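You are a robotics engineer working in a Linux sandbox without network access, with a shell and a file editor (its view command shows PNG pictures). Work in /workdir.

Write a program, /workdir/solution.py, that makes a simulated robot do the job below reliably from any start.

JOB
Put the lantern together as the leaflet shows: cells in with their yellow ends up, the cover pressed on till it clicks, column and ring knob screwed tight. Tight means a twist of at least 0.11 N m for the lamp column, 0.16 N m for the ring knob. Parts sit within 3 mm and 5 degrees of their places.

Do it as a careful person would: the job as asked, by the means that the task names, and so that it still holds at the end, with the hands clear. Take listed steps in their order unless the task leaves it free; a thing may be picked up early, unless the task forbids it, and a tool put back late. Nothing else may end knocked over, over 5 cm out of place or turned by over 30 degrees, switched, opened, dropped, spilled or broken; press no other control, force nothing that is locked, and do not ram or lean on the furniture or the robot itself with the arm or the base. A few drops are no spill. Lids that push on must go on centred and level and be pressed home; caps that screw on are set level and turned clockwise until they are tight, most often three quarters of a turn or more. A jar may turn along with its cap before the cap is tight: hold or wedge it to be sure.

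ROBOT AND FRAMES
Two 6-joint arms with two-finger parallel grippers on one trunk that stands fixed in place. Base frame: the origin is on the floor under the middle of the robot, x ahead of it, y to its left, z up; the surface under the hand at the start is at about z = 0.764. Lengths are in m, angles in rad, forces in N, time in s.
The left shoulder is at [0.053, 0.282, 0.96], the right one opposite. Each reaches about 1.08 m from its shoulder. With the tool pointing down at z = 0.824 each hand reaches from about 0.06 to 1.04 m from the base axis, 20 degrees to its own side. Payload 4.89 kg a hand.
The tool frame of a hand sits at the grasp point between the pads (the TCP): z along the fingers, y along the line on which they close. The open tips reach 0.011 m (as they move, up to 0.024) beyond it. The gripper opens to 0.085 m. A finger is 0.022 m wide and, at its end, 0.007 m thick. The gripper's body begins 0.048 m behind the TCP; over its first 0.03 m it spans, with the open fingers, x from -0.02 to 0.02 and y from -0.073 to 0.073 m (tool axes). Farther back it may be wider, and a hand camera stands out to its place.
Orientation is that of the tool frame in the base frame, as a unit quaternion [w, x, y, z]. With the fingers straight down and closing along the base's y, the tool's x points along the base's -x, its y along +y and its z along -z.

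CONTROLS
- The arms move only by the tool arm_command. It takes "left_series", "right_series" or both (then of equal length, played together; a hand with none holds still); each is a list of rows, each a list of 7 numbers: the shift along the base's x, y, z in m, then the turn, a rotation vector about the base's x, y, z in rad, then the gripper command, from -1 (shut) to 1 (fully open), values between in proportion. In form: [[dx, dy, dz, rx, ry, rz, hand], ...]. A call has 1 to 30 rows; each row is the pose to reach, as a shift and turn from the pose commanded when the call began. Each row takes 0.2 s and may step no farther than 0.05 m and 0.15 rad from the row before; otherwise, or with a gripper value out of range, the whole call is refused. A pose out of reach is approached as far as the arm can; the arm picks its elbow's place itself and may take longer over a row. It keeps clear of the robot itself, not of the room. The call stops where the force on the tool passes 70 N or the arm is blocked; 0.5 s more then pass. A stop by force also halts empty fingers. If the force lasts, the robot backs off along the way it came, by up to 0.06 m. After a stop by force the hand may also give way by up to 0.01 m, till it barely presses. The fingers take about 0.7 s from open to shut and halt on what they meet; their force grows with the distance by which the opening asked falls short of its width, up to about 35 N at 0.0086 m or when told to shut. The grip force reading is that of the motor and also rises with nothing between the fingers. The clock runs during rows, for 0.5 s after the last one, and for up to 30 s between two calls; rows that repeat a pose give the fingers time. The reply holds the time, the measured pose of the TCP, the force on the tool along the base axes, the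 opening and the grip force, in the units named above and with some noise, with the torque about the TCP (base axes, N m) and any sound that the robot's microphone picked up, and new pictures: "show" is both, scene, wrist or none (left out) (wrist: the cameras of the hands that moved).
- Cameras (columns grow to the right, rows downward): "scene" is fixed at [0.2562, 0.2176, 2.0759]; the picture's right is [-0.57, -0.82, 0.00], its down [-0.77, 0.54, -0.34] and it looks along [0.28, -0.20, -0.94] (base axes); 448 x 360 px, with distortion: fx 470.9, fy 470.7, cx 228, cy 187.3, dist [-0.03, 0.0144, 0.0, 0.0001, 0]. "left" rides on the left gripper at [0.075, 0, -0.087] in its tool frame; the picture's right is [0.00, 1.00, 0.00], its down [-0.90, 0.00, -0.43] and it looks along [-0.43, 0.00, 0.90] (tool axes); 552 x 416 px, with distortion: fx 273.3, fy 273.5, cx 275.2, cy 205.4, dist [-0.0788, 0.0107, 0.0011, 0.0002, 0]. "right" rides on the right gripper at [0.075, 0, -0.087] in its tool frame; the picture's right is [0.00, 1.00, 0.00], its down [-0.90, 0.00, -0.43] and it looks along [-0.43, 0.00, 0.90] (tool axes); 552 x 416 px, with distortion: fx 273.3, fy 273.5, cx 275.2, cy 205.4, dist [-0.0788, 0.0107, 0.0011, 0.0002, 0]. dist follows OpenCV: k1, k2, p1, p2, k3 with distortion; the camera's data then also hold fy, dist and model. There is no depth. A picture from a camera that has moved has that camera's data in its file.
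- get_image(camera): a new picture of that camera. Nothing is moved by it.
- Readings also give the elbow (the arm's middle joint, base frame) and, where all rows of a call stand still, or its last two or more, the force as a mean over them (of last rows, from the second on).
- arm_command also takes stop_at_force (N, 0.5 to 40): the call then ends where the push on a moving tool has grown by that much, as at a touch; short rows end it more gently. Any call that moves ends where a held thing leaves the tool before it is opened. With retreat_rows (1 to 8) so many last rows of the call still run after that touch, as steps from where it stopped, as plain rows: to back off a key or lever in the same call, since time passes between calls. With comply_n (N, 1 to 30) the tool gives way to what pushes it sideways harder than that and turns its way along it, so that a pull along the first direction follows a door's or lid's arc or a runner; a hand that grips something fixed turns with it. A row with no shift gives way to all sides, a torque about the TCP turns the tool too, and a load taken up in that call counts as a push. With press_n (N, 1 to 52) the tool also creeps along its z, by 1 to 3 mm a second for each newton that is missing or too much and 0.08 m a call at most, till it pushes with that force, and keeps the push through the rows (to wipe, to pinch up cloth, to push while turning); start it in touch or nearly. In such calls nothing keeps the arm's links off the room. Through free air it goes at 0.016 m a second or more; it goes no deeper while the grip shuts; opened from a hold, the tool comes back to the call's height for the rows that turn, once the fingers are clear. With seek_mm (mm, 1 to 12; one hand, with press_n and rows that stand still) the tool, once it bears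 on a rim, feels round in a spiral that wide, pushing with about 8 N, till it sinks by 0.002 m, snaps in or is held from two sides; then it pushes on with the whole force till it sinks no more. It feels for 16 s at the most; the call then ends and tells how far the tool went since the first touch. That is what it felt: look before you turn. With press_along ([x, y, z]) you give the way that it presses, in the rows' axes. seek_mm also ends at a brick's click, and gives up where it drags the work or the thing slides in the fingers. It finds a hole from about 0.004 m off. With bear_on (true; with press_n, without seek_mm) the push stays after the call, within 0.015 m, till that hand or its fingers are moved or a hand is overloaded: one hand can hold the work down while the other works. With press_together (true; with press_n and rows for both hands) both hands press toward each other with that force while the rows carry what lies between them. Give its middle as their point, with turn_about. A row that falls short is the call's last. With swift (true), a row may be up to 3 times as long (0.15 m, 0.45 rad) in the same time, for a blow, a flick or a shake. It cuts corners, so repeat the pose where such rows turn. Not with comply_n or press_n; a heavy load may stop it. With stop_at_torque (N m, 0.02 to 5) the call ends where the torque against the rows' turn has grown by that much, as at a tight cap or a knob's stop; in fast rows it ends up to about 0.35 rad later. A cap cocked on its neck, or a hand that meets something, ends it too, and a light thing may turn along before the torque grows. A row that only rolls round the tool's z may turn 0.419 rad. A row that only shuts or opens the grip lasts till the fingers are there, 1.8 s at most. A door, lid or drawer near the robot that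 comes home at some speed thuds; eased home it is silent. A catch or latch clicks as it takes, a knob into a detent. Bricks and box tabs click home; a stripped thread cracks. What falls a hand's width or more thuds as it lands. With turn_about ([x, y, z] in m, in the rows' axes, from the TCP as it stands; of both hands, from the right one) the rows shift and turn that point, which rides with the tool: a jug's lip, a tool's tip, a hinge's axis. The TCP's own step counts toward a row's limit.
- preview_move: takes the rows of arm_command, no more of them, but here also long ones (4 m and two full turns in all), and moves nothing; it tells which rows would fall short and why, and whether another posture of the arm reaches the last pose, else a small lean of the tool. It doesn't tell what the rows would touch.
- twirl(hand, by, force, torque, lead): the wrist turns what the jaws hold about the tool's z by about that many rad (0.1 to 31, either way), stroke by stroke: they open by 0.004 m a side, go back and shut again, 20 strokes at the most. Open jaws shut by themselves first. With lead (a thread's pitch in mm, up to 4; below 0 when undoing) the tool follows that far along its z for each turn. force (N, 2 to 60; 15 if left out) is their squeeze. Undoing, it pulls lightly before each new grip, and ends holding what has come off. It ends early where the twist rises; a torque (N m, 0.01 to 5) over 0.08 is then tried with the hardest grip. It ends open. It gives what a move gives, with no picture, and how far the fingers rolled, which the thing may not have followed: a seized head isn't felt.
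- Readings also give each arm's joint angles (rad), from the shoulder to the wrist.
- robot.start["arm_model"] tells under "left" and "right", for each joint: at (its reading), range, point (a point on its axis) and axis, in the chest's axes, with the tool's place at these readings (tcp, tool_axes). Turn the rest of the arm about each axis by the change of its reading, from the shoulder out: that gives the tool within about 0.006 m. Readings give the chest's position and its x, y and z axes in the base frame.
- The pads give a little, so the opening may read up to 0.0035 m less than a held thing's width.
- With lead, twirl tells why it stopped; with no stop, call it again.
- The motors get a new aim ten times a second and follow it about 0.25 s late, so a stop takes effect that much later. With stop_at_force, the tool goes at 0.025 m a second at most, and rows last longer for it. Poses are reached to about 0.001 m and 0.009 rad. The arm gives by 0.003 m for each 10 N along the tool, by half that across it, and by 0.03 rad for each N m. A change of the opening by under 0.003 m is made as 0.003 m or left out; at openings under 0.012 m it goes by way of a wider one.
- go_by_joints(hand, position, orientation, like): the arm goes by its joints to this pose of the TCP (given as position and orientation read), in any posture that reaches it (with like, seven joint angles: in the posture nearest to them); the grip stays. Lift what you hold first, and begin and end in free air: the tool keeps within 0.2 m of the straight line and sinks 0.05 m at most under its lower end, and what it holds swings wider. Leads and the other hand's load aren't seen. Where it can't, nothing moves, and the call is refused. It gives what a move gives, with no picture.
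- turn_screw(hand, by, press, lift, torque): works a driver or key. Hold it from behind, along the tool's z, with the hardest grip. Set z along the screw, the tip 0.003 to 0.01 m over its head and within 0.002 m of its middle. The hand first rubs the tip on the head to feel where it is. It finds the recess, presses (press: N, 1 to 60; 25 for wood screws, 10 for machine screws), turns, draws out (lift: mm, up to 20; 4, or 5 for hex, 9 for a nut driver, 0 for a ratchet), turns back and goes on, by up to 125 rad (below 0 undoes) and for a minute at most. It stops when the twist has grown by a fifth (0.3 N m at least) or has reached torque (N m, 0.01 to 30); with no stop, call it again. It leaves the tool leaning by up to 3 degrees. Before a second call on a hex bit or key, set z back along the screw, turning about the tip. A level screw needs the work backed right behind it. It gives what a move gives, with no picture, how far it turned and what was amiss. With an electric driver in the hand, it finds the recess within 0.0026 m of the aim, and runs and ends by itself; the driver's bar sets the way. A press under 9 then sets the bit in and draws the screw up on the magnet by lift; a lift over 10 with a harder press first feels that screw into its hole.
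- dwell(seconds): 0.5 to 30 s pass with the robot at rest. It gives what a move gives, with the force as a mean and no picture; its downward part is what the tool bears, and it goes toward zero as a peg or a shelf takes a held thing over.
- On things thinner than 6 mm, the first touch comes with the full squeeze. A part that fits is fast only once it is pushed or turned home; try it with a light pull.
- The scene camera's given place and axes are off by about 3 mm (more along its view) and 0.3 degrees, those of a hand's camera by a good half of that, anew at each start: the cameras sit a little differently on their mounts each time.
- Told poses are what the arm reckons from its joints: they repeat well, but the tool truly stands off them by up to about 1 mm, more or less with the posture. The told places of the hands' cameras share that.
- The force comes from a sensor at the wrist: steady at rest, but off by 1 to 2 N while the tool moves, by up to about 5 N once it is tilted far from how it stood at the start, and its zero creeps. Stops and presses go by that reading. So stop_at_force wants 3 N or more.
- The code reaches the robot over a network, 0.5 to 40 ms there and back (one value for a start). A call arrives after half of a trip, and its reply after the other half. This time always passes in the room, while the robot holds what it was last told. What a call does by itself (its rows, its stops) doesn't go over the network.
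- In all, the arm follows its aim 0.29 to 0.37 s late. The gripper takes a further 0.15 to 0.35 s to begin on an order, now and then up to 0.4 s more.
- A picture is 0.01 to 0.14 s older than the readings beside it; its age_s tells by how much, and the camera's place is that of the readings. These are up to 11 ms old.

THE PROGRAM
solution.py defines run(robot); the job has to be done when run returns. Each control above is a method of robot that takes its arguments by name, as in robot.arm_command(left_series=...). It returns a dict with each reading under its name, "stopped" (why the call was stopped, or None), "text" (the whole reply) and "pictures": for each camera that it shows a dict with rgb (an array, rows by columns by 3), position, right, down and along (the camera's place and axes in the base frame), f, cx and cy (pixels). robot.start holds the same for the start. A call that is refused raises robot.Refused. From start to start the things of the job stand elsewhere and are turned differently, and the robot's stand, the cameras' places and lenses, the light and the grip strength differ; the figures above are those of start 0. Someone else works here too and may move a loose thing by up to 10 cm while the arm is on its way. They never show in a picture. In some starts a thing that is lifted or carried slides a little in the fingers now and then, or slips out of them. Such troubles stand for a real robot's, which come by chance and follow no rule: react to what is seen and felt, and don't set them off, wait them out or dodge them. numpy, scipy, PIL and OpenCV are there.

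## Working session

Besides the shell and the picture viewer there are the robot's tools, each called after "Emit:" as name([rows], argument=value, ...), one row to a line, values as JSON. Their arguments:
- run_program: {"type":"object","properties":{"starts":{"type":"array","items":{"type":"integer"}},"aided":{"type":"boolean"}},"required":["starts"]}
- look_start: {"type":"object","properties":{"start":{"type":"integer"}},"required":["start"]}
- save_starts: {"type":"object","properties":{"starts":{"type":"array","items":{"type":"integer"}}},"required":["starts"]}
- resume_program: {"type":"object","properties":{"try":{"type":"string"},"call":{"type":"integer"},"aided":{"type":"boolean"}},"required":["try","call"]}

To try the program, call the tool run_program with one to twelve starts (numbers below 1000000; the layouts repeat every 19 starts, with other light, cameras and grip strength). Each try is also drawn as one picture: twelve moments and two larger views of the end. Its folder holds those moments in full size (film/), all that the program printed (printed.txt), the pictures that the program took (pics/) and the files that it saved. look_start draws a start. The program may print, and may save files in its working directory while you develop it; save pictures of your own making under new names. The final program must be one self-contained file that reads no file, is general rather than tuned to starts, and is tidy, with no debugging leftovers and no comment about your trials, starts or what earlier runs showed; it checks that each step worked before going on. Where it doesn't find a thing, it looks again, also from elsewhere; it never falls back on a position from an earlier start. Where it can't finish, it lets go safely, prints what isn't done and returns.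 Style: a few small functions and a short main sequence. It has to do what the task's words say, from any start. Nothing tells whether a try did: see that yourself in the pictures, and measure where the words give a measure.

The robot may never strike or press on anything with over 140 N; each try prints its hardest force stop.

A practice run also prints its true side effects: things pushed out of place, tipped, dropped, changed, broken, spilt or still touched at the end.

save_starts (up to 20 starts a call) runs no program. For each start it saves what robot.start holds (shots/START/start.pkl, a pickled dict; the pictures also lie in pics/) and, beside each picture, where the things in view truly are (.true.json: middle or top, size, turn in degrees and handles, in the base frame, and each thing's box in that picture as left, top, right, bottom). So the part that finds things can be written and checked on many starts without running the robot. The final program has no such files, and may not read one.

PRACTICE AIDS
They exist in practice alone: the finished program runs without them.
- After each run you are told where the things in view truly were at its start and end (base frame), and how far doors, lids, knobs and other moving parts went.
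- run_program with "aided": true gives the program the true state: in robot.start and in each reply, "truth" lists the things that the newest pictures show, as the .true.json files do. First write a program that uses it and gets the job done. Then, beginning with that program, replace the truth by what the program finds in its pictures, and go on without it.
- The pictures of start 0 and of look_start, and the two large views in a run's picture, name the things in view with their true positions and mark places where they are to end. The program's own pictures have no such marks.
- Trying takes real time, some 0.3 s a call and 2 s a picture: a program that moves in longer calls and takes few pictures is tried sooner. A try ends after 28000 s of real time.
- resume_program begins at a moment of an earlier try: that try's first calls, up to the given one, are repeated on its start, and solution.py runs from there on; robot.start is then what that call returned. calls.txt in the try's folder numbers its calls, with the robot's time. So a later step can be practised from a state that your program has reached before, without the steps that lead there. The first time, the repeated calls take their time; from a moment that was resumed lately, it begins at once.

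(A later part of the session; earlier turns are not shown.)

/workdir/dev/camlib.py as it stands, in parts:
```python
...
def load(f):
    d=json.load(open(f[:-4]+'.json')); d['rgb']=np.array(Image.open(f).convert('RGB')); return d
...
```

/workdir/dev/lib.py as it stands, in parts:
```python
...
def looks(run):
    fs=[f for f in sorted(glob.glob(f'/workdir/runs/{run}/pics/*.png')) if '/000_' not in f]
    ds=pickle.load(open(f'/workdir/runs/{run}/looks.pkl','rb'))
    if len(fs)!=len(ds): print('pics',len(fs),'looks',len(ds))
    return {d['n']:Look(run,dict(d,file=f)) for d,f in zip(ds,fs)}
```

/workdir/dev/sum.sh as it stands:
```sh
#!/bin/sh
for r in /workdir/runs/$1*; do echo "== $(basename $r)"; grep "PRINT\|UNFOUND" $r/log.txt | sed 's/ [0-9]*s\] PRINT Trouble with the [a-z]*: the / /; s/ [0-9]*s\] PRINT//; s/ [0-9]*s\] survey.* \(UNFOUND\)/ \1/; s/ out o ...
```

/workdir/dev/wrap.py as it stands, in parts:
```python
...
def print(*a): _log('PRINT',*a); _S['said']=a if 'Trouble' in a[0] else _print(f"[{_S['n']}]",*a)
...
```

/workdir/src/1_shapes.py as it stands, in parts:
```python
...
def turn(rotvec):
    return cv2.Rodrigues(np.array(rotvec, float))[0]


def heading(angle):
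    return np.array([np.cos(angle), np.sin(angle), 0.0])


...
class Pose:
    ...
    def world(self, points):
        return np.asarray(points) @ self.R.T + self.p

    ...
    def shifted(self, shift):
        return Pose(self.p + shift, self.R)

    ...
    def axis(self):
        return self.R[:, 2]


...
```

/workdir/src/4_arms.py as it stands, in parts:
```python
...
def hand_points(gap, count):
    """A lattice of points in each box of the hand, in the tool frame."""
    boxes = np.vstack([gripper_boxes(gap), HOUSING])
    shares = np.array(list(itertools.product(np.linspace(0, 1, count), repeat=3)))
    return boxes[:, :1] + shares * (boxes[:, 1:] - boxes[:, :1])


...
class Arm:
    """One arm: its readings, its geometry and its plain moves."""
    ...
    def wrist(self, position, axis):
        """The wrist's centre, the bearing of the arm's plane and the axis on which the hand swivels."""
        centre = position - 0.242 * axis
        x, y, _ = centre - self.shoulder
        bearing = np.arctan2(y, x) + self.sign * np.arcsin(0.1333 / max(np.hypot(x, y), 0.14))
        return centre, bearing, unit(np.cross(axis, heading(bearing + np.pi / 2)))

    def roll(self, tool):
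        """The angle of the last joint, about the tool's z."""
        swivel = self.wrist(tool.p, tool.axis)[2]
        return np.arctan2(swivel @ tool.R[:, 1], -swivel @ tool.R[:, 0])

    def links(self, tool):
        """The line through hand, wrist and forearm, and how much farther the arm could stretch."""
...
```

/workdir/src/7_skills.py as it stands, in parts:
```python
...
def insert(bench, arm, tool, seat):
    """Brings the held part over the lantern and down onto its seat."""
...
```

Emit:
run_program(starts=[68,34,35,36,37,38,39,40,41,42], aided=true)

```text
start 68: the program ran to its end; ended at 781 s after 389 calls; force stops 0; side effects: none; picture: runs/026_start68/film.png
truly, at the start (base frame, m): rechargeable cell middle [0.56, 0.326, 0.804], turned 56.0 degrees; rechargeable cell middle [0.594, 0.052, 0.804], turned -40.0 degrees; rechargeable cell middle [0.49, 0.162, 0.773], turned -88.0 degrees; reflector cone middle [0.561, -0.079, 0.781], turned 24.0 degrees; lantern globe middle [0.645, -0.045, 0.819], turned -153.0 degrees; lantern hood middle [0.589, -0.234, 0.784], turned 49.0 degrees; battery cover middle [0.704, 0.192, 0.802], turned -75.0 degrees; lamp column middle [0.763, -0.07, 0.829], turned -90.0 degrees; ring knob middle [0.813, -0.053, 0.786], turned -168.0 degrees; lantern base middle [0.683, 0.07, 0.796], turned -90.0 degrees; lantern parts board middle [0.693, 0.07, 0.776], turned -90.0 degrees; rubber mallet middle [0.71, -0.4, 0.793], turned 6.0 degrees
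truly, at the end (base frame, m): reflector cone middle [0.683, 0.071, 0.87], turned 8.0 degrees; lantern globe middle [0.684, 0.071, 0.897], turned -153.0 degrees; lantern hood middle [0.683, 0.071, 0.951], turned 73.0 degrees; battery cover middle [0.683, 0.071, 0.843], turned -75.0 degrees; lamp column middle [0.683, 0.071, 0.919], turned -74.0 degrees; ring knob middle [0.683, 0.071, 0.986], turned -73.0 degrees; right tool box catch middle [0.688, -0.577, 0.896], turned to 0.0 degrees (shut 0.0, open 100.0); yellow t-shirt middle [0.412, -0.7, 0.786], its own corners (two of the hem, then the upper outer ends) [[0.361, -0.723, 0.767], [0.416, -0.694, 0.766], [0.444, -0.762, 0.765], [0.368, -0.585, 0.765]], the middle of its top edge [0.457, -0.665, 0.766], 22% lying open
truly, parts that move: right tool box catch turns from 0 (shut) to 100 (open) degrees: 0 at the start, 0 to 0 on the way, 0 at the end; left tool box catch turns from 0 (shut) to 100 (open) degrees: 0 at the start, 0 to 0 on the way, 0 at the end; tool box lid turns from 0 (shut) to 105 (open) degrees: -0 at the start, -0 to -0 on the way, -0 at the end; spray bottle trigger turns from 0 (shut) to 20 (open) degrees: -0 at the start, -0 to -0 on the way, -0 at the end
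[389] The lantern is together.
calls 389 clock 781 real 650 cpu 64

start 34: the program ran to its end; ended at 961 s after 492 calls; force stops 0; side effects: none; picture: runs/026_start34/film.png
truly, at the start (base frame, m): rechargeable cell middle [0.663, 0.252, 0.804], turned 47.0 degrees; rechargeable cell middle [0.669, 0.126, 0.804], turned 111.0 degrees; rechargeable cell middle [0.492, 0.019, 0.773], turned 89.0 degrees; reflector cone middle [0.57, -0.136, 0.781], turned -101.0 degrees; lantern globe middle [0.574, -0.042, 0.819], turned 93.0 degrees; lantern hood middle [0.733, -0.246, 0.785], turned 110.0 degrees; battery cover middle [0.781, 0.182, 0.802], turned 144.0 degrees; lamp column middle [0.763, -0.12, 0.829], turned -90.0 degrees; ring knob middle [0.818, 0.063, 0.786], turned -69.0 degrees; lantern base middle [0.683, 0.02, 0.796], turned -90.0 degrees; blue cloth middle [0.85, 0.495, 0.776], its own corners [[0.805, 0.544, 0.767], [0.8, 0.534, 0.773], [0.785, 0.524, 0.773], [0.802, 0.542, 0.785]], 29% lying open; lantern parts board middle [0.693, 0.02, 0.776], turned -90.0 degrees; white side panel middle [0.801, 0.757, 0.871], turned -77.0 degrees
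truly, at the end (base frame, m): reflector cone middle [0.687, 0.017, 0.87], turned -130.0 degrees; lantern globe middle [0.688, 0.017, 0.897], turned 97.0 degrees; lantern hood middle [0.687, 0.017, 0.951], turned 134.0 degrees; battery cover middle [0.687, 0.016, 0.843], turned 139.0 degrees; lamp column middle [0.687, 0.016, 0.919], turned -80.0 degrees; ring knob middle [0.687, 0.016, 0.986], turned 40.0 degrees; yellow t-shirt middle [0.412, -0.75, 0.786], its own corners (two of the hem, then the upper outer ends) [[0.361, -0.773, 0.767], [0.416, -0.744, 0.766], [0.444, -0.812, 0.765], [0.368, -0.635, 0.765]], the middle of its top edge [0.457, -0.715, 0.766], 22% lying open
truly, parts that move: right tool box catch turns from 0 (shut) to 100 (open) degrees: 0 at the start, 0 to 0 on the way, 0 at the end; left tool box catch turns from 0 (shut) to 100 (open) degrees: 0 at the start, 0 to 0 on the way, 0 at the end; tool box lid turns from 0 (shut) to 105 (open) degrees: -0 at the start, -0 to -0 on the way, -0 at the end; spray bottle trigger turns from 0 (shut) to 20 (open) degrees: -0 at the start, -0 to -0 on the way, -0 at the end
[492] The lantern is together.
calls 492 clock 961 real 749 cpu 74

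start 35: the program ran to its end; ended at 818 s after 394 calls; force stops 0; side effects: none; picture: runs/026_start35/film.png
truly, at the start (base frame, m): rechargeable cell middle [0.578, 0.179, 0.804], turned 178.0 degrees; rechargeable cell middle [0.589, 0.073, 0.804], turned 40.0 degrees; rechargeable cell middle [0.486, -0.023, 0.773], turned -90.0 degrees; reflector cone middle [0.662, -0.25, 0.781], turned -13.0 degrees; lantern globe middle [0.576, -0.259, 0.819], turned -57.0 degrees; lantern hood middle [0.591, -0.374, 0.785], turned -74.0 degrees; battery cover middle [0.796, 0.091, 0.802], turned 95.0 degrees; lamp column middle [0.763, -0.22, 0.829], turned -90.0 degrees; ring knob middle [0.68, 0.036, 0.786], turned -114.0 degrees; lantern base middle [0.683, -0.08, 0.796], turned -90.0 degrees; lantern parts board middle [0.693, -0.08, 0.776], turned -90.0 degrees
truly, at the end (base frame, m): reflector cone middle [0.681, -0.083, 0.87], turned 123.0 degrees; lantern globe middle [0.681, -0.083, 0.897], turned -43.0 degrees; lantern hood middle [0.68, -0.083, 0.951], turned -54.0 degrees; battery cover middle [0.681, -0.083, 0.843], turned 77.0 degrees; lamp column middle [0.681, -0.083, 0.919], turned -76.0 degrees; ring knob middle [0.681, -0.083, 0.986], turned 56.0 degrees; right tool box catch middle [0.688, -0.727, 0.896], turned to 0.0 degrees (shut 0.0, open 100.0)
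truly, parts that move: right tool box catch turns from 0 (shut) to 100 (open) degrees: 0 at the start, 0 to 0 on the way, 0 at the end; spray bottle trigger turns from 0 (shut) to 20 (open) degrees: -0 at the start, -0 to -0 on the way, -0 at the end
[394] The lantern is together.
calls 394 clock 818 real 709 cpu 59

start 36: the program ran to its end; ended at 644 s after 312 calls; force stops 0; side effects: none; picture: runs/026_start36/film.png
truly, at the start (base frame, m): rechargeable cell middle [0.572, 0.299, 0.804], turned 131.0 degrees; rechargeable cell middle [0.574, 0.049, 0.804], turned -90.0 degrees; rechargeable cell middle [0.582, 0.216, 0.804], turned -117.0 degrees; reflector cone middle [0.648, -0.116, 0.781], turned -16.0 degrees; lantern globe middle [0.739, -0.179, 0.819], turned 82.0 degrees; lantern hood middle [0.609, -0.269, 0.785], turned -22.0 degrees; battery cover middle [0.786, 0.263, 0.802], turned -157.0 degrees; lamp column middle [0.763, -0.12, 0.829], turned -90.0 degrees; ring knob middle [0.817, -0.052, 0.786], turned 11.0 degrees; lantern base middle [0.683, 0.02, 0.796], turned -90.0 degrees; lantern parts board middle [0.693, 0.02, 0.776], turned -90.0 degrees
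truly, at the end (base frame, m): reflector cone middle [0.684, 0.018, 0.87], turned -31.0 degrees; lantern globe middle [0.685, 0.018, 0.897], turned 101.0 degrees; lantern hood middle [0.685, 0.018, 0.951], turned 7.0 degrees; battery cover middle [0.684, 0.018, 0.843], turned -174.0 degrees; lamp column middle [0.684, 0.018, 0.919], turned -118.0 degrees; ring knob middle [0.684, 0.018, 0.986], turned -39.0 degrees; yellow t-shirt middle [0.412, -0.75, 0.786], its own corners (two of the hem, then the upper outer ends) [[0.361, -0.773, 0.767], [0.416, -0.744, 0.766], [0.444, -0.812, 0.765], [0.368, -0.635, 0.765]], the middle of its top edge [0.457, -0.715, 0.766], 22% lying open
truly, parts that move: right tool box catch turns from 0 (shut) to 100 (open) degrees: 0 at the start, 0 to 0 on the way, 0 at the end; left tool box catch turns from 0 (shut) to 100 (open) degrees: 0 at the start, 0 to 0 on the way, 0 at the end; tool box lid turns from 0 (shut) to 105 (open) degrees: -0 at the start, -0 to -0 on the way, -0 at the end
[312] The lantern is together.
calls 312 clock 644 real 582 cpu 44

start 37: the program ran to its end; ended at 741 s after 372 calls; force stops 0; side effects: none; picture: runs/026_start37/film.png
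truly, at the start (base frame, m): rechargeable cell middle [0.741, 0.207, 0.804], turned -54.0 degrees; rechargeable cell middle [0.755, -0.005, 0.804], turned -129.0 degrees; rechargeable cell middle [0.669, 0.04, 0.804], turned 70.0 degrees; reflector cone middle [0.652, -0.272, 0.781], turned 40.0 degrees; lantern globe middle [0.946, -0.318, 0.819], turned -122.0 degrees; lantern hood middle [0.623, -0.155, 0.784], turned 160.0 degrees; battery cover middle [0.842, 0.167, 0.802], turned 104.0 degrees; lamp column middle [0.863, -0.22, 0.829], turned -90.0 degrees; ring knob middle [0.944, -0.171, 0.786], turned -15.0 degrees; lantern base middle [0.783, -0.08, 0.796], turned -90.0 degrees; rubber mallet middle [0.81, -0.55, 0.793], turned 6.0 degrees; blue cloth middle [0.95, 0.395, 0.776], its own corners [[0.905, 0.443, 0.767], [0.901, 0.434, 0.773], [0.885, 0.424, 0.773], [0.903, 0.442, 0.785]], 29% lying open; lantern parts board middle [0.793, -0.08, 0.776], turned -90.0 degrees; right tool box catch middle [0.788, -0.727, 0.896], turned to 0.0 degrees (shut 0.0, open 100.0)
truly, at the end (base frame, m): lantern globe middle [0.786, -0.078, 0.897], turned -104.0 degrees; lantern hood middle [0.786, -0.077, 0.951], turned 149.0 degrees; battery cover middle [0.785, -0.078, 0.843], turned 83.0 degrees; ring knob middle [0.785, -0.078, 0.986], turned 89.0 degrees
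truly, parts that move: right tool box catch turns from 0 (shut) to 100 (open) degrees: 0 at the start, 0 to 0 on the way, 0 at the end; spray bottle trigger turns from 0 (shut) to 20 (open) degrees: -0 at the start, -0 to -0 on the way, -0 at the end
[372] The lantern is together.
calls 372 clock 741 real 627 cpu 56

start 38: the program ran to its end; ended at 731 s after 351 calls; force stops 0; side effects: none; picture: runs/026_start38/film.png
truly, at the start (base frame, m): rechargeable cell middle [0.655, 0.222, 0.804], turned -17.0 degrees; rechargeable cell middle [0.492, -0.015, 0.773], turned 89.0 degrees; rechargeable cell middle [0.476, 0.144, 0.773], turned 89.0 degrees; reflector cone middle [0.601, -0.188, 0.781], turned 16.0 degrees; lantern globe middle [0.77, -0.302, 0.819], turned -84.0 degrees; lantern hood middle [0.586, -0.284, 0.785], turned -77.0 degrees; battery cover middle [0.782, 0.173, 0.802], turned -64.0 degrees; lamp column middle [0.763, -0.17, 0.829], turned -90.0 degrees; ring knob middle [0.818, -0.199, 0.786], turned -32.0 degrees; yellow t-shirt middle [0.412, -0.8, 0.786], its own corners (two of the hem, then the upper outer ends) [[0.361, -0.823, 0.767], [0.416, -0.794, 0.766], [0.444, -0.862, 0.765], [0.368, -0.685, 0.765]], the middle of its top edge [0.457, -0.765, 0.766], 22% lying open; right tool box catch middle [0.688, -0.677, 0.896], turned to 0.0 degrees (shut 0.0, open 100.0); lantern base middle [0.683, -0.03, 0.796], turned -90.0 degrees; lantern parts board middle [0.693, -0.03, 0.776], turned -90.0 degrees
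truly, at the end (base frame, m): reflector cone middle [0.685, -0.03, 0.87], turned 15.0 degrees; lantern globe middle [0.685, -0.03, 0.897], turned -75.0 degrees; lantern hood middle [0.685, -0.03, 0.951], turned -69.0 degrees; battery cover middle [0.685, -0.03, 0.843], turned -81.0 degrees; lamp column middle [0.685, -0.03, 0.919], turned -89.0 degrees; ring knob middle [0.685, -0.03, 0.986], turned 98.0 degrees; yellow t-shirt middle [0.412, -0.8, 0.786], its own corners (two of the hem, then the upper outer ends) [[0.361, -0.823, 0.767], [0.416, -0.794, 0.766], [0.444, -0.862, 0.765], [0.368, -0.685, 0.765]], the middle of its top edge [0.457, -0.765, 0.766], 22% lying open
truly, parts that move: right tool box catch turns from 0 (shut) to 100 (open) degrees: 0 at the start, 0 to 0 on the way, 0 at the end; spray bottle trigger turns from 0 (shut) to 20 (open) degrees: -0 at the start, -0 to -0 on the way, -0 at the end; left tool box catch turns from 0 (shut) to 100 (open) degrees: 0 at the start, 0 to 0 on the way, 0 at the end
[351] The lantern is together.
calls 351 clock 731 real 627 cpu 49

start 39: the program ran to its end; ended at 662 s after 311 calls; force stops 0; side effects: none; picture: runs/026_start39/film.png
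truly, at the start (base frame, m): rechargeable cell middle [0.791, 0.295, 0.804], turned -34.0 degrees; rechargeable cell middle [0.649, 0.115, 0.804], turned 75.0 degrees; rechargeable cell middle [0.772, 0.221, 0.804], turned 48.0 degrees; reflector cone middle [0.675, -0.08, 0.781], turned -90.0 degrees; lantern globe middle [0.857, -0.185, 0.819], turned -177.0 degrees; lantern hood middle [0.634, -0.205, 0.785], turned -110.0 degrees; battery cover middle [0.89, 0.21, 0.802], turned -109.0 degrees; lamp column middle [0.863, -0.12, 0.829], turned -90.0 degrees; ring knob middle [0.936, -0.132, 0.786], turned -3.0 degrees; lantern base middle [0.783, 0.02, 0.796], turned -90.0 degrees; lantern parts board middle [0.793, 0.02, 0.776], turned -90.0 degrees
truly, at the end (base frame, m): reflector cone middle [0.785, 0.021, 0.87], turned -106.0 degrees; lantern globe middle [0.785, 0.021, 0.897], turned -162.0 degrees; lantern hood middle [0.785, 0.021, 0.951], turned -90.0 degrees; battery cover middle [0.785, 0.021, 0.843], turned -132.0 degrees; lamp column middle [0.785, 0.021, 0.919], turned -151.0 degrees; ring knob middle [0.785, 0.021, 0.986], turned 57.0 degrees; yellow t-shirt middle [0.512, -0.75, 0.786], its own corners (two of the hem, then the upper outer ends) [[0.461, -0.773, 0.767], [0.516, -0.744, 0.766], [0.544, -0.812, 0.765], [0.468, -0.635, 0.765]], the middle of its top edge [0.557, -0.715, 0.766], 22% lying open
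truly, parts that move: right tool box catch turns from 0 (shut) to 100 (open) degrees: 0 at the start, 0 to 0 on the way, 0 at the end; tool box lid turns from 0 (shut) to 105 (open) degrees: -0 at the start, -0 to -0 on the way, -0 at the end; left tool box catch turns from 0 (shut) to 100 (open) degrees: 0 at the start, 0 to 0 on the way, 0 at the end
[311] The lantern is together.
calls 311 clock 662 real 570 cpu 42

start 40: the program ran to its end; ended at 847 s after 419 calls; force stops 0; side effects: none; picture: runs/026_start40/film.png
truly, at the start (base frame, m): rechargeable cell middle [0.901, 0.256, 0.804], turned 84.0 degrees; rechargeable cell middle [0.658, -0.078, 0.804], turned -49.0 degrees; rechargeable cell middle [0.668, 0.139, 0.804], turned -5.0 degrees; reflector cone middle [0.629, -0.299, 0.781], turned -104.0 degrees; lantern globe middle [0.862, -0.346, 0.817], turned -141.0 degrees; lantern hood middle [0.737, -0.341, 0.784], turned -101.0 degrees; battery cover middle [0.91, -0.059, 0.802], turned -170.0 degrees; lamp column middle [0.863, -0.17, 0.829], turned -90.0 degrees; ring knob middle [0.905, 0.087, 0.786], turned -142.0 degrees; lantern base middle [0.783, -0.03, 0.796], turned -90.0 degrees; lantern parts board middle [0.793, -0.03, 0.776], turned -90.0 degrees; rubber mallet middle [0.81, -0.5, 0.793], turned 6.0 degrees
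truly, at the end (base frame, m): reflector cone middle [0.786, -0.031, 0.87], turned -99.0 degrees; lantern globe middle [0.786, -0.031, 0.897], turned -110.0 degrees; lantern hood middle [0.786, -0.031, 0.951], turned -78.0 degrees; battery cover middle [0.786, -0.031, 0.843], turned -170.0 degrees; lamp column middle [0.785, -0.031, 0.919], turned -85.0 degrees; ring knob middle [0.785, -0.031, 0.986], turned -91.0 degrees
truly, parts that move: right tool box catch turns from 0 (shut) to 100 (open) degrees: 0 at the start, 0 to 0 on the way, 0 at the end; left tool box catch turns from 0 (shut) to 100 (open) degrees: 0 at the start, 0 to 0 on the way, 0 at the end
[419] The lantern is together.
calls 419 clock 847 real 737 cpu 64

start 41: the program ran to its end; ended at 782 s after 385 calls; force stops 0; side effects: none; picture: runs/026_start41/film.png
truly, at the start (base frame, m): rechargeable cell middle [0.755, 0.366, 0.773], turned -180.0 degrees; rechargeable cell middle [0.624, 0.133, 0.804], turned -45.0 degrees; rechargeable cell middle [0.626, 0.094, 0.804], turned -14.0 degrees; reflector cone middle [0.73, -0.079, 0.781], turned 85.0 degrees; lantern globe middle [0.61, -0.154, 0.819], turned 28.0 degrees; lantern hood middle [0.654, -0.282, 0.785], turned -28.0 degrees; battery cover middle [0.803, 0.22, 0.802], turned -90.0 degrees; lamp column middle [0.813, -0.12, 0.829], turned -90.0 degrees; ring knob middle [0.881, 0.242, 0.786], turned 2.0 degrees; lantern base middle [0.733, 0.02, 0.796], turned -90.0 degrees; lantern parts board middle [0.743, 0.02, 0.776], turned -90.0 degrees
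truly, at the end (base frame, m): reflector cone middle [0.734, 0.023, 0.87], turned -52.0 degrees; lantern globe middle [0.734, 0.023, 0.897], turned 40.0 degrees; lantern hood middle [0.734, 0.023, 0.951], turned -10.0 degrees; battery cover middle [0.734, 0.023, 0.843], turned -94.0 degrees; lamp column middle [0.734, 0.023, 0.919], turned -73.0 degrees; ring knob middle [0.734, 0.023, 0.986], turned -130.0 degrees; yellow t-shirt middle [0.462, -0.75, 0.786], its own corners (two of the hem, then the upper outer ends) [[0.411, -0.773, 0.767], [0.466, -0.744, 0.766], [0.494, -0.812, 0.765], [0.418, -0.635, 0.765]], the middle of its top edge [0.507, -0.715, 0.766], 22% lying open
truly, parts that move: right tool box catch turns from 0 (shut) to 100 (open) degrees: 0 at the start, 0 to 0 on the way, 0 at the end; left tool box catch turns from 0 (shut) to 100 (open) degrees: 0 at the start, 0 to 0 on the way, 0 at the end; tool box lid turns from 0 (shut) to 105 (open) degrees: -0 at the start, -0 to -0 on the way, -0 at the end
[385] The lantern is together.
calls 385 clock 782 real 670 cpu 58

start 42: the program ran to its end; ended at 695 s after 324 calls; force stops 0; side effects: none; picture: runs/026_start42/film.png
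truly, at the start (base frame, m): rechargeable cell middle [0.643, -0.108, 0.804], turned -17.0 degrees; rechargeable cell middle [0.613, -0.063, 0.804], turned 81.0 degrees; rechargeable cell middle [0.607, 0.027, 0.804], turned -74.0 degrees; reflector cone middle [0.722, -0.156, 0.781], turned 13.0 degrees; lantern globe middle [0.781, -0.268, 0.819], turned 46.0 degrees; lantern hood middle [0.593, -0.27, 0.785], turned -109.0 degrees; battery cover middle [0.842, 0.199, 0.802], turned -158.0 degrees; lamp column middle [0.813, -0.17, 0.829], turned -90.0 degrees; ring knob middle [0.858, -0.112, 0.786], turned 73.0 degrees; lantern base middle [0.733, -0.03, 0.796], turned -90.0 degrees; rubber mallet middle [0.76, -0.5, 0.793], turned 6.0 degrees; lantern parts board middle [0.743, -0.03, 0.776], turned -90.0 degrees; blue cloth middle [0.9, 0.445, 0.776], its own corners [[0.855, 0.493, 0.767], [0.851, 0.484, 0.773], [0.835, 0.474, 0.773], [0.853, 0.492, 0.785]], 29% lying open
truly, at the end (base frame, m): reflector cone middle [0.734, -0.032, 0.87], turned -1.0 degrees; lantern globe middle [0.735, -0.032, 0.897], turned 60.0 degrees; lantern hood middle [0.734, -0.032, 0.951], turned -96.0 degrees; battery cover middle [0.734, -0.032, 0.843], turned 178.0 degrees; lamp column middle [0.734, -0.032, 0.919], turned -89.0 degrees; ring knob middle [0.734, -0.032, 0.986], turned -87.0 degrees; right tool box catch middle [0.738, -0.677, 0.896], turned to 0.0 degrees (shut 0.0, open 100.0)
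truly, parts that move: right tool box catch turns from 0 (shut) to 100 (open) degrees: 0 at the start, 0 to 0 on the way, 0 at the end; left tool box catch turns from 0 (shut) to 100 (open) degrees: 0 at the start, 0 to 0 on the way, 0 at the end; spray bottle trigger turns from 0 (shut) to 20 (open) degrees: -0 at the start, -0 to -0 on the way, -0 at the end
[324] The lantern is together.
calls 324 clock 695 real 597 cpu 47
```

```bash
cd /workdir && dev/sum.sh 026 900; grep -h "caught" runs/026*/log.txt
```

```text
== 026_start34
[178 left hand fell short of its aim. [211 right hand fell short of its aim. [246 right hand fell short of its aim. [409 knob is no longer where it was. [492 The lantern is together. 

== 026_start35
[279 knob is no longer where it was. [394 The lantern is together. 

== 026_start36
[312 The lantern is together. 

== 026_start37
[51 cell slipped. [247 hood slipped. [372 The lantern is together. 

== 026_start38
[351 The lantern is together. 

== 026_start39
[311 The lantern is together. 

== 026_start40
[109 cover is no longer where it was. [276 knob slipped. [419 The lantern is together. 

== 026_start41
[247 hood is no longer where it was. [385 The lantern is together. 

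== 026_start42
[324 The lantern is together. 

== 026_start68
[256 knob slipped. [282 left hand fell short of its aim. [389 The lantern is together. 

[319 599s]   caught False 0.9
[236 452s]   caught False -0.8
[337 621s]   caught False 0.4
```

```bash
cd /workdir && grep -B6 -A8 "SHORT" runs/026_start34/log.txt | cut -c1-420 | head -90; grep -B6 -A12 "SHORT" runs/026_start68/log.txt | cut -c1-420
```

```text
[161 252s]     arm_command r {'stop_at_force': 5} p [685.1, 18.9, 947.8] F [-0.1, 0.0, 0.6] gap 0.0234 STOP []
[165 260s]     arm_command l {'stop_at_force': 4} p [679.0, 28.3, 867.0] F [-1.0, -0.4, 1.7] gap 0.0644 STOP []
[166 261s]     arm_command l {'press_n': 15, 'press_along': [0, 0, -1], 'bear_on': True} p [678.9, 28.4, 866.7] F [-0.8, -0.1, 14.8] gap 0.0644  []
[169 304s]     twirl r {'hand': 'right', 'by': 12, 'force': 15, 'torque': 0.2, 'lead': 1.25} p [684.0, 19.3, 946.6] F [-0.1, -0.2, -0.2] gap 0.0353  ['fingers rolled: 12.008', 'strokes: 5']
[170 349s]     twirl r {'hand': 'right', 'by': 12, 'force': 15, 'torque': 0.2, 'lead': 1.25} p [684.6, 16.9, 944.6] F [-0.1, 0.0, 0.0] gap 0.0357 STOP ['fingers rolled: 6.946', 'strokes: 5', 'stopped: the twist at the wrist rose to the torque asked for'] -0.03 0.14 0.13 0.3
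[178 359s]     arm_command l {} p [680.0, 27.7, 874.5] F [-1.1, 0.0, 0.1] gap 0.0637 STOP ['stopped in row 1 (left hand): the held thing left the tool; the commanded pose is now the measured one']
[178 359s]   SHORT goal [679.4, 28.1, 875.5] [0.45, -0.77, -0.45] roll 0.53 slack 0.331 at [680.0, 27.7, 874.5] [0.45, -0.77, -0.46] clock: 358.6
left_position: [0.68, 0.0277, 0.8745]
left_orientation: [0.453, 0.427, 0.739, -0.258]
left_ft_force: [-1.1, 0.0, 0.1]
left_ft_torque: [-0.09, -0.02, 0.1]
left_finger_gap: 0.0637
left_gripper_force: 0.1
left_joint angles: [0.138, 0.784, 0.0, 1.906, 3.567, 0.798, -0.532]
left_elbow: [0.3561, 0.3719, 1.2611]
--
[199 388s] survey hood 0.70 column 0.64 knob 0.59~ cone 0.51 globe 0.48 
[199 388s] plan column ('left', 0.39, 'direct', 'hand', [-0.0, 0.0, 82.3], [24.0, 20.0])
[203 402s]   refit column 0.69 moved [0.6, -0.0, 0.4] err [0.5, 0.1, 0.6] tilt 0.3/0
[205 403s]   refit column 0.66 moved [-0.4, -0.0, 0.5] err [0.1, 0.1, 1.0] tilt 0.2/0
[206 407s]     arm_command l {'stop_at_force': 6} p [686.1, 16.5, 944.2] F [-0.4, -0.5, 0.3] gap 0.0441  []
[208 410s]     arm_command l {'stop_at_force': 5} p [686.1, 16.7, 944.2] F [-0.5, 0.0, 0.7] gap 0.0241 STOP []
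[211 419s]   SHORT goal [606.8, 62.8, 930.0] [0.77, -0.45, -0.45] roll 1.12 slack 0.224 at [603.7, 54.0, 932.2] [0.77, -0.44, -0.47] clock: 419.3
left_position: [0.6861, 0.0166, 0.9442]
left_orientation: [0.0, 0.148, 0.989, 0.003]
left_ft_force: [-0.7, -0.2, 0.4]
left_ft_torque: [0.01, -0.1, 0.0]
left_finger_gap: 0.0241
left_gripper_force: 38.1
left_joint angles: [0.393, 0.651, 0.0, 1.208, 1.855, 1.574, 0.096]
left_elbow: [0.2951, 0.315, 1.2981]
--
[234 455s] survey hood 0.67 column 0.64 knob 0.68~ cone 0.51 globe 0.44 
[234 455s] plan column ('left', 0.39, 'direct', 'hand', [0.0, -0.0, 82.3], [24.0, 20.0])
[238 468s]   refit column 0.71 moved [0.2, 0.1, 0.4] err [0.3, 0.9, 0.3] tilt 0.2/0
[240 469s]   refit column 0.64 moved [-0.5, 0.8, 0.5] err [-0.3, 1.7, 0.8] tilt 0.4/0
[241 472s]     arm_command l {'stop_at_force': 6} p [686.2, 16.9, 943.7] F [-0.7, 0.1, 0.5] gap 0.0441  []
[243 475s]     arm_command l {'stop_at_force': 5} p [686.3, 16.9, 944.7] F [-0.7, -0.2, 0.8] gap 0.0234 STOP []
[246 484s]   SHORT goal [606.9, 62.4, 930.0] [0.77, -0.45, -0.45] roll 1.12 slack 0.224 at [603.8, 55.7, 932.4] [0.77, -0.44, -0.46] clock: 484.5
left_position: [0.6863, 0.0169, 0.9447]
left_orientation: [-0.003, 0.153, 0.988, 0.003]
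left_ft_force: [-0.4, -0.6, 0.6]
left_ft_torque: [0.0, -0.08, -0.02]
left_finger_gap: 0.0234
left_gripper_force: 39.2
left_joint angles: [0.393, 0.653, 0.0, 1.203, 1.848, 1.576, 0.086]
left_elbow: [0.296, 0.315, 1.2979]
[256 469s]     arm_command r {} p [657.6, -102.0, 876.3] F [0.5, 0.8, 0.4] gap 0.0315 STOP ['stopped in row 16 (right hand): the held thing left the tool; the commanded pose is now the measured one']
[256 469s] PRINT Trouble with the knob: the knob slipped out of the fingers.
[277 501s]   lantern 0.43 last 0.48 [682.9, 70.2, 771.5] err [-0.1, 0.2, -0.5] tilt 0.0/0
[277 501s]   refit knob 0.21 moved [1.1, 2.7, 0.1] err [116.0, 190.9, 201.4] tilt 0.5/104
[277 501s] survey knob 0.59~ 
[277 501s] plan knob ('left', 1.37, [0.561, -0.118, 0.772], 'hand', [4.7, 0.0, 33.9], [27.5, 20.0])
[282 530s]   SHORT goal [558.1, -125.6, 930.0] [0.74, 0.57, -0.36] roll 1.46 slack 0.166 at [555.7, -119.2, 930.9] [0.73, 0.56, -0.38] clock: 529.5
left_position: [0.5557, -0.1192, 0.9309]
left_orientation: [-0.173, 0.782, 0.277, 0.531]
left_ft_force: [-0.2, 1.7, -2.7]
left_ft_torque: [0.13, -0.23, -0.17]
left_finger_gap: 0.048
left_gripper_force: 0.0
left_joint angles: [0.951, 0.819, 0.0, 1.347, 2.082, 2.754, -1.456]
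left_elbow: [0.235, 0.1632, 1.2499]
left hand out of reach, approached as far as the arm can: row 1 (row 1: the arm would meet the robot's body; short by 0.007 m and 0.017 rad)
right_position: [0.4003, -0.4597, 1.0797]
right_orientation: [0.002, 0.0, 1.0, 0.004]
right_ft_force: [-0.5, 0.8, 0.2]
```

```bash
cd /workdir && grep -A24 "SHORT" runs/026_start34/log.txt | grep -v "^left_[pof]\|^right_[pof]\|^chest\|gripper_force" | cut -c1-330 | head -70; echo; awk '{n=substr($1,2)+0; if(n>=246&&n<=330) print}' runs/026_start34/log.txt | grep -v "refit" | cut -c1-250
```

```text
[178 359s]   SHORT goal [679.4, 28.1, 875.5] [0.45, -0.77, -0.45] roll 0.53 slack 0.331 at [680.0, 27.7, 874.5] [0.45, -0.77, -0.46] clock: 358.6
left_joint angles: [0.138, 0.784, 0.0, 1.906, 3.567, 0.798, -0.532]
left_elbow: [0.3561, 0.3719, 1.2611]
right_joint angles: [0.435, 0.686, 0.0, 1.152, 1.852, 1.578, 0.265]
right_elbow: [0.301, -0.3, 1.289]
left joints allow a turn about the tool's z of: [2.443, -3.491]
stopped in row 1 (left hand): the held thing left the tool; the commanded pose is now the measured one
[178 359s] PRINT Trouble with the column: the left hand fell short of its aim.
[199 388s]   lantern 0.42 last 0.39 [685.7, 17.3, 772.5] err [-0.3, 0.3, 0.5] tilt 0.0/0
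[199 388s]   refit hood 0.70 moved [0.6, 0.4, -0.6] err [1.0, 1.2, -0.6] tilt 0.1/0
[199 388s]   refit column 0.64 moved [0.2, -0.1, -0.2] err [-0.1, 0.2, 0.2] tilt 0.4/0
--
[211 419s]   SHORT goal [606.8, 62.8, 930.0] [0.77, -0.45, -0.45] roll 1.12 slack 0.224 at [603.7, 54.0, 932.2] [0.77, -0.44, -0.47] clock: 419.3
left_joint angles: [0.393, 0.651, 0.0, 1.208, 1.855, 1.574, 0.096]
left_elbow: [0.2951, 0.315, 1.2981]
right_joint angles: [0.82, 0.749, 0.0, 1.567, 2.716, 2.609, 1.089]
right_elbow: [0.252, -0.2041, 1.2722]
right hand out of reach, approached as far as the arm can: row 1 (row 1: the arm would meet the robot's body; short by 0.01 m and 0.035 rad)
right joints allow a turn about the tool's z of: [0.0, 0.0]
[211 419s] PRINT Trouble with the column: the right hand fell short of its aim.
[212 420s]     arm_command l {'stop_at_force': 5} p [686.1, 16.7, 944.2] F [-0.1, -0.2, 0.6] gap 0.0241 STOP []
[234 455s]   lantern 0.43 last 0.39 [685.8, 16.9, 772.4] err [-0.2, 0.9, 0.4] tilt 0.0/0
[234 455s]   refit hood 0.67 moved [-0.6, -0.6, 0.0] err [0.4, 0.6, -0.0] tilt 0.0/0
--
[246 484s]   SHORT goal [606.9, 62.4, 930.0] [0.77, -0.45, -0.45] roll 1.12 slack 0.224 at [603.8, 55.7, 932.4] [0.77, -0.44, -0.46] clock: 484.5
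left_joint angles: [0.393, 0.653, 0.0, 1.203, 1.848, 1.576, 0.086]
left_elbow: [0.296, 0.315, 1.2979]
right_joint angles: [0.822, 0.75, 0.0, 1.564, 2.723, 2.611, 1.086]
right_elbow: [0.252, -0.203, 1.2712]
right hand out of reach, approached as far as the arm can: row 1 (row 1: the arm would meet the robot's body; short by 0.008 m and 0.017 rad)
right joints allow a turn about the tool's z of: [0.0, 0.0]
[246 484s] PRINT Trouble with the column: the right hand fell short of its aim.
[247 486s]     arm_command l {'stop_at_force': 5} p [686.3, 16.9, 944.7] F [-0.8, 0.0, 1.1] gap 0.0234 STOP []
[269 519s]   lantern 0.36 last 0.34 [687.0, 16.3, 772.4] err [1.0, -0.7, 0.4] tilt 0.0/0
[269 519s]   refit hood 0.66 moved [0.7, 0.6, -0.4] err [1.1, 1.2, -0.5] tilt 0.1/0

[246 484s]   SHORT goal [606.9, 62.4, 930.0] [0.77, -0.45, -0.45] roll 1.12 slack 0.224 at [603.8, 55.7, 932.4] [0.77, -0.44, -0.46] clock: 484.5
[246 484s] PRINT Trouble with the column: the right hand fell short of its aim.
[247 486s]     arm_command l {'stop_at_force': 5} p [686.3, 16.9, 944.7] F [-0.8, 0.0, 1.1] gap 0.0234 STOP []
[269 519s]   lantern 0.36 last 0.34 [687.0, 16.3, 772.4] err [1.0, -0.7, 0.4] tilt 0.0/0
[269 519s] survey hood 0.66 column 0.53 knob 0.50~ cone 0.54 globe 0.47 
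[269 519s] plan column ('left', 0.39, 'direct', 'hand', [0.0, -0.0, 82.3], [24.0, 20.0])
[276 537s]     arm_command l {'stop_at_force': 6} p [686.5, 17.2, 944.7] F [-0.1, -0.5, 0.5] gap 0.0444  []
[278 539s]     arm_command l {'stop_at_force': 5} p [686.4, 17.1, 944.8] F [-0.5, -0.8, 0.5] gap 0.0241 STOP []
[282 548s]     arm_command r {'stop_at_force': 4} p [687.5, 4.9, 867.3] F [0.3, 1.1, -1.0] gap 0.0644 STOP []
[283 550s]     arm_command r {'press_n': 15, 'press_along': [0, 0, -1], 'bear_on': True} p [687.6, 4.8, 866.8] F [-2.2, 0.9, 15.5] gap 0.0648  []
[286 564s]     twirl l {'hand': 'left', 'by': 12, 'force': 15, 'torque': 0.2, 'lead': 1.25} p [686.3, 16.7, 948.3] F [-0.3, -0.1, -0.1] gap 0.0353 STOP ['fingers rolled: 0.0', 'strokes: 2', 'stopped: the twist at the wrist rose to the torque asked fo
[297 575s]   lantern 0.52 last 0.66 [686.5, 17.2, 772.4] err [0.5, 0.2, 0.4] tilt 0.0/0
[297 575s] plan cone ('right', 2.22, 'direct', 'hand', [9.9, 0.0, 25.7], [44.5, 20.0])
[306 590s]     arm_command r {'stop_at_force': 6} p [563.4, -140.7, 798.5] F [-0.5, -0.1, -0.8] gap 0.0644  []
[311 599s]   beside [-93.0, 54.0, -181.0]
[315 603s]   gauge 0.61 [9.7, -0.2, 25.6] ax [-0.646, 0.0, -0.764] err [-0.3, -0.1, -0.5] tilt 0.2/0
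[315 603s]   lantern 0.57 last 0.60 [685.7, 16.6, 772.4] err [-0.3, -0.4, 0.4] tilt 0.0/0
[315 603s]   goal [676.6, 16.8, 887.2]
[317 610s]     arm_command r {'stop_at_force': 5} p [676.8, 17.2, 886.9] F [-0.2, -0.9, 0.3] gap 0.0448 STOP []
[320 612s]   lantern 0.49 last 0.35 [685.8, 16.5, 772.4] err [-0.2, -0.5, 0.4] tilt 0.0/0
[320 612s] plan globe ('right', 0.64, 'direct', 'hand', [0.0, 0.0, 87.0], [56.0, 20.0])
[326 620s]     arm_command r {'stop_at_force': 6} p [574.2, -41.9, 859.3] F [-0.1, 0.1, -0.3] gap 0.0763  []
[329 624s]   beside [-98.0, -56.0, -181.0]
```

```bash
cd /workdir && head -5 runs/026_start34/calls.txt | cut -c1-400; grep -h "would meet\|out of reach" runs/*/log.txt | cut -c1-260 | sed 's/^\[[0-9]* [0-9]*s\]//' | sort | uniq -c | sort -rn | head -30; python - <<'EOF'
import pickle
d=pickle.load(open('/workdir/shots/0/start.pkl','rb'))
import pprint; pprint.pprint(d['arm_model']['left'],width=160)
EOF
```

```text
1 3.5 s arm_command
2 4.9 s arm_command
3 4.9 s get_image
4 7.1 s arm_command
5 7.1 s get_image
      1 right hand out of reach, approached as far as the arm can: row 1 (row 1: the arm would meet the robot's body; short by 0.01 m and 0.035 rad)
      1 right hand out of reach, approached as far as the arm can: row 1 (row 1: the arm would meet the robot's body; short by 0.008 m and 0.017 rad)
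      1 left hand out of reach, approached as far as the arm can: row 1 (row 1: the arm would meet the robot's body; short by 0.007 m and 0.017 rad)
{'at': [0.04974, 0.1042, 0.0, 1.58825, 1.69279, 1.57027, 0.04974],
 'axis': [[0.0, 0.0, -1.0],
          [0.0498, 0.9988, 0.0],
          [0.0, 0.0, 0.0],
          [0.0498, 0.9988, 0.0],
          [-0.0498, -0.9988, 0.0],
          [0.9988, -0.0498, 0.0004],
          [-0.0004, 0.0005, 1.0]],
 'point': [[0.06, 0.42, 0.0],
           [0.0531, 0.2822, 0.0],
           [0.0531, 0.2822, 0.0],
           [0.1038, 0.4108, 0.4227],
           [0.4924, 0.3914, 0.3752],
           [0.4861, 0.2646, 0.3752],
           [0.586, 0.2596, 0.2752]],
 'range': [[-2.96706, 2.96706], [-1.65806, 1.95477], [0.0, 0.0], [0.03491, 2.86234], [-1.15192, 4.76475], [-2.96706, 2.96706], [-3.05433, 3.05433]],
 'slides': [False, False, False, False, False, False, False],
 'tcp': [0.5861, 0.2595, 0.1331],
 'tool_axes': [[-1.0, 0.0001, -0.0004], [0.0001, 1.0, -0.0005], [0.0004, -0.0005, -1.0]]}
```

```bash
cd /workdir && cat > tmp/selfc.py <<'EOF'
import sys; sys.path.insert(0,'/workdir/dev')
from lib import *
st=pickle.load(open('/workdir/shots/0/start.pkl','rb'))
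class R: start=st
arms={s:Arm(R,s) for s in('left','right')}
def fk(side,q):
    m=st['arm_model'][side]; T=Pose(np.zeros(3),np.eye(3))
    for a,p,q0,qq in zip(m['axis'],m['point'],m['at'],q):
        Rr=turn(np.array(a)*(qq-q0)); T=T@Pose(np.array(p)-Rr@p,Rr)
    t=T@Pose(np.array(m['tcp']),np.array(m['tool_axes']).T)
    return t.shifted(st['chest position'])
def seg(P,a,b):
    n=P-a; n=n-np.clip(n@(b-a)/((b-a)@(b-a)),0,1)[:,None]*(b-a); return np.linalg.norm(n,axis=1)
def clr(arm,t,gap=.064):
    line,_=arm.links(t); H=t.world(hand_points(gap,4))
    return np.array([seg(h,line[3],line[4]).min() for h in H])
for side,q in(('right',[0.82, 0.749, 0.0, 1.567, 2.716, 2.609, 1.089]),('left',[0.951, 0.819, 0.0, 1.347, 2.082, 2.754, -1.456])):
    t=fk(side,q); a=arms[side]; print(side,t.p,t.axis,a.roll(t),np.round(clr(a,t)*1000)); print(np.round(a.links(t)[0],3))
    c,b,sw=a.wrist(t.p,t.axis); print('fold',np.arccos(t.axis@heading(b+np.pi/2)*a.sign))
out=[]
for run in sorted(os.listdir('/workdir/runs')):
    f=f'/workdir/runs/{run}/looks.pkl'
    if not os.path.exists(f): continue
    for d in pickle.load(open(f,'rb')):
        t=Pose(d['p'],d['R']); a=arms[d['side']]; c,b,sw=a.wrist(t.p,t.axis)
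        fold=np.arccos(t.axis@heading(b+np.pi/2)*a.sign)
        if abs(fold-1.57)>.7: out.append((round(clr(a,t,d['gap']).min()*1000),round(fold,2),round(a.roll(t),2),d['side'],run,d['n']))
out.sort(); print(len(out)); print(*out[:25],sep='\n')
EOF
OMP_NUM_THREADS=1 python tmp/selfc.py
```

```text
right [0.60395229 0.05359855 0.93125107] [ 0.76471762 -0.44327022 -0.46767356] 1.090866678709843 [186. 134. 187. 124. 168.  89.  65.  86.  91. 101.]
[[ 0.482  0.125  1.006]
 [ 0.419  0.161  1.044]
 [ 0.356  0.094  1.006]
 [ 0.454  0.003  1.006]
 [ 0.257 -0.208  1.271]]
fold 0.5321475130760491
left [ 0.55567366 -0.11953532  0.93103553] [ 0.73530016  0.56351447 -0.37654418] 1.454053436446743 [167. 123. 168. 114. 146.  79.  57.  65. 111.  64.]
[[ 0.438 -0.21   0.991]
 [ 0.378 -0.256  1.022]
 [ 0.32  -0.175  1.031]
 [ 0.429 -0.098  1.031]
 [ 0.24   0.167  1.25 ]]
fold 0.38756213085294944
76
(39, np.float64(0.71), np.float64(1.11), 'left', '026_start42', 252)
(39, np.float64(0.72), np.float64(-1.06), 'right', '023_start15', 272)
(40, np.float64(0.69), np.float64(1.15), 'left', '026_start42', 254)
(40, np.float64(0.7), np.float64(1.12), 'left', '025_start29', 505)
(40, np.float64(0.7), np.float64(1.13), 'left', '016_start13', 232)
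(40, np.float64(0.7), np.float64(1.14), 'left', '016_start13', 234)
(40, np.float64(0.72), np.float64(-1.05), 'right', '023_start15', 274)
(41, np.float64(0.69), np.float64(1.17), 'left', '025_start29', 503)
(41, np.float64(0.69), np.float64(1.18), 'left', '025_start29', 576)
(42, np.float64(0.68), np.float64(1.19), 'left', '025_start29', 574)
(50, np.float64(0.81), np.float64(1.15), 'left', '017_start3', 248)
(51, np.float64(0.8), np.float64(1.21), 'left', '023_start22', 230)
(51, np.float64(0.82), np.float64(1.14), 'left', '017_start3', 250)
(51, np.float64(0.82), np.float64(1.14), 'left', '026_start41', 298)
(51, np.float64(0.82), np.float64(1.16), 'left', '026_start41', 296)
(51, np.float64(0.82), np.float64(1.17), 'left', '023_start22', 232)
(53, np.float64(0.82), np.float64(-0.8), 'right', '025_start32', 566)
(54, np.float64(0.82), np.float64(-0.79), 'right', '025_start32', 564)
(90, np.float64(0.76), np.float64(-2.21), 'right', '023_start16', 292)
(92, np.float64(0.78), np.float64(-2.26), 'right', '023_start16', 294)
(92, np.float64(0.78), np.float64(-2.24), 'right', '026_start35', 261)
(97, np.float64(0.81), np.float64(-2.33), 'right', '026_start35', 259)
(100, np.float64(0.86), np.float64(-2.16), 'right', '025_start31', 149)
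(184, np.float64(2.27), np.float64(-1.56), 'right', '025_start49', 592)
(189, np.float64(2.37), np.float64(-1.58), 'left', '019_start5', 213)
```

```bash
cd /workdir && sed -i 's/out.append((round(clr(a,t,d\[.gap.\]).min()\*1000),round(fold,2),round(a.roll(t),2)/out.append((float(round(fold,2)),np.round(clr(a,t,d["gap"])*1000)[4:].tolist(),float(round(a.roll(t),2))/' tmp/selfc.py && OMP_NUM_THREADS=1 python tmp/selfc.py | tail -26; grep -h "bear_on" runs/02*/log.txt | wc -l
```

```text
76
(0.68, [152.0, 125.0, 105.0, 86.0, 150.0, 42.0], 1.19, 'left', '025_start29', 574)
(0.69, [151.0, 126.0, 106.0, 86.0, 151.0, 41.0], 1.17, 'left', '025_start29', 503)
(0.69, [151.0, 127.0, 108.0, 87.0, 152.0, 40.0], 1.15, 'left', '026_start42', 254)
(0.69, [152.0, 126.0, 106.0, 86.0, 151.0, 41.0], 1.18, 'left', '025_start29', 576)
(0.7, [151.0, 128.0, 109.0, 88.0, 153.0, 40.0], 1.13, 'left', '016_start13', 232)
(0.7, [151.0, 128.0, 109.0, 88.0, 153.0, 40.0], 1.14, 'left', '016_start13', 234)
(0.7, [151.0, 129.0, 110.0, 89.0, 154.0, 40.0], 1.12, 'left', '025_start29', 505)
(0.71, [151.0, 131.0, 112.0, 90.0, 155.0, 39.0], 1.11, 'left', '026_start42', 252)
(0.72, [134.0, 151.0, 116.0, 92.0, 157.0, 39.0], -1.06, 'right', '023_start15', 272)
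(0.72, [135.0, 151.0, 117.0, 92.0, 158.0, 40.0], -1.05, 'right', '023_start15', 274)
(0.76, [117.0, 182.0, 90.0, 101.0, 116.0, 110.0], -2.21, 'right', '023_start16', 292)
(0.78, [120.0, 184.0, 92.0, 102.0, 116.0, 113.0], -2.26, 'right', '023_start16', 294)
(0.78, [120.0, 184.0, 92.0, 102.0, 117.0, 113.0], -2.24, 'right', '026_start35', 261)
(0.8, [162.0, 138.0, 118.0, 94.0, 160.0, 51.0], 1.21, 'left', '023_start22', 230)
(0.81, [124.0, 188.0, 97.0, 106.0, 117.0, 118.0], -2.33, 'right', '026_start35', 259)
(0.81, [162.0, 141.0, 122.0, 96.0, 163.0, 50.0], 1.15, 'left', '017_start3', 248)
(0.82, [152.0, 153.0, 133.0, 106.0, 172.0, 54.0], -0.79, 'right', '025_start32', 564)
(0.82, [152.0, 154.0, 133.0, 106.0, 172.0, 53.0], -0.8, 'right', '025_start32', 566)
(0.82, [162.0, 143.0, 124.0, 98.0, 164.0, 51.0], 1.14, 'left', '026_start41', 298)
(0.82, [163.0, 142.0, 122.0, 97.0, 163.0, 51.0], 1.17, 'left', '023_start22', 232)
(0.82, [163.0, 143.0, 123.0, 97.0, 163.0, 51.0], 1.16, 'left', '026_start41', 296)
(0.82, [163.0, 144.0, 124.0, 98.0, 164.0, 51.0], 1.14, 'left', '017_start3', 250)
(0.86, [132.0, 187.0, 100.0, 106.0, 129.0, 116.0], -2.16, 'right', '025_start31', 149)
(2.27, [283.0, 311.0, 250.0, 184.0, 256.0, 224.0], -1.56, 'right', '025_start49', 592)
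(2.29, [284.0, 313.0, 248.0, 190.0, 236.0, 249.0], -1.04, 'left', '017_start3', 96)
48
```

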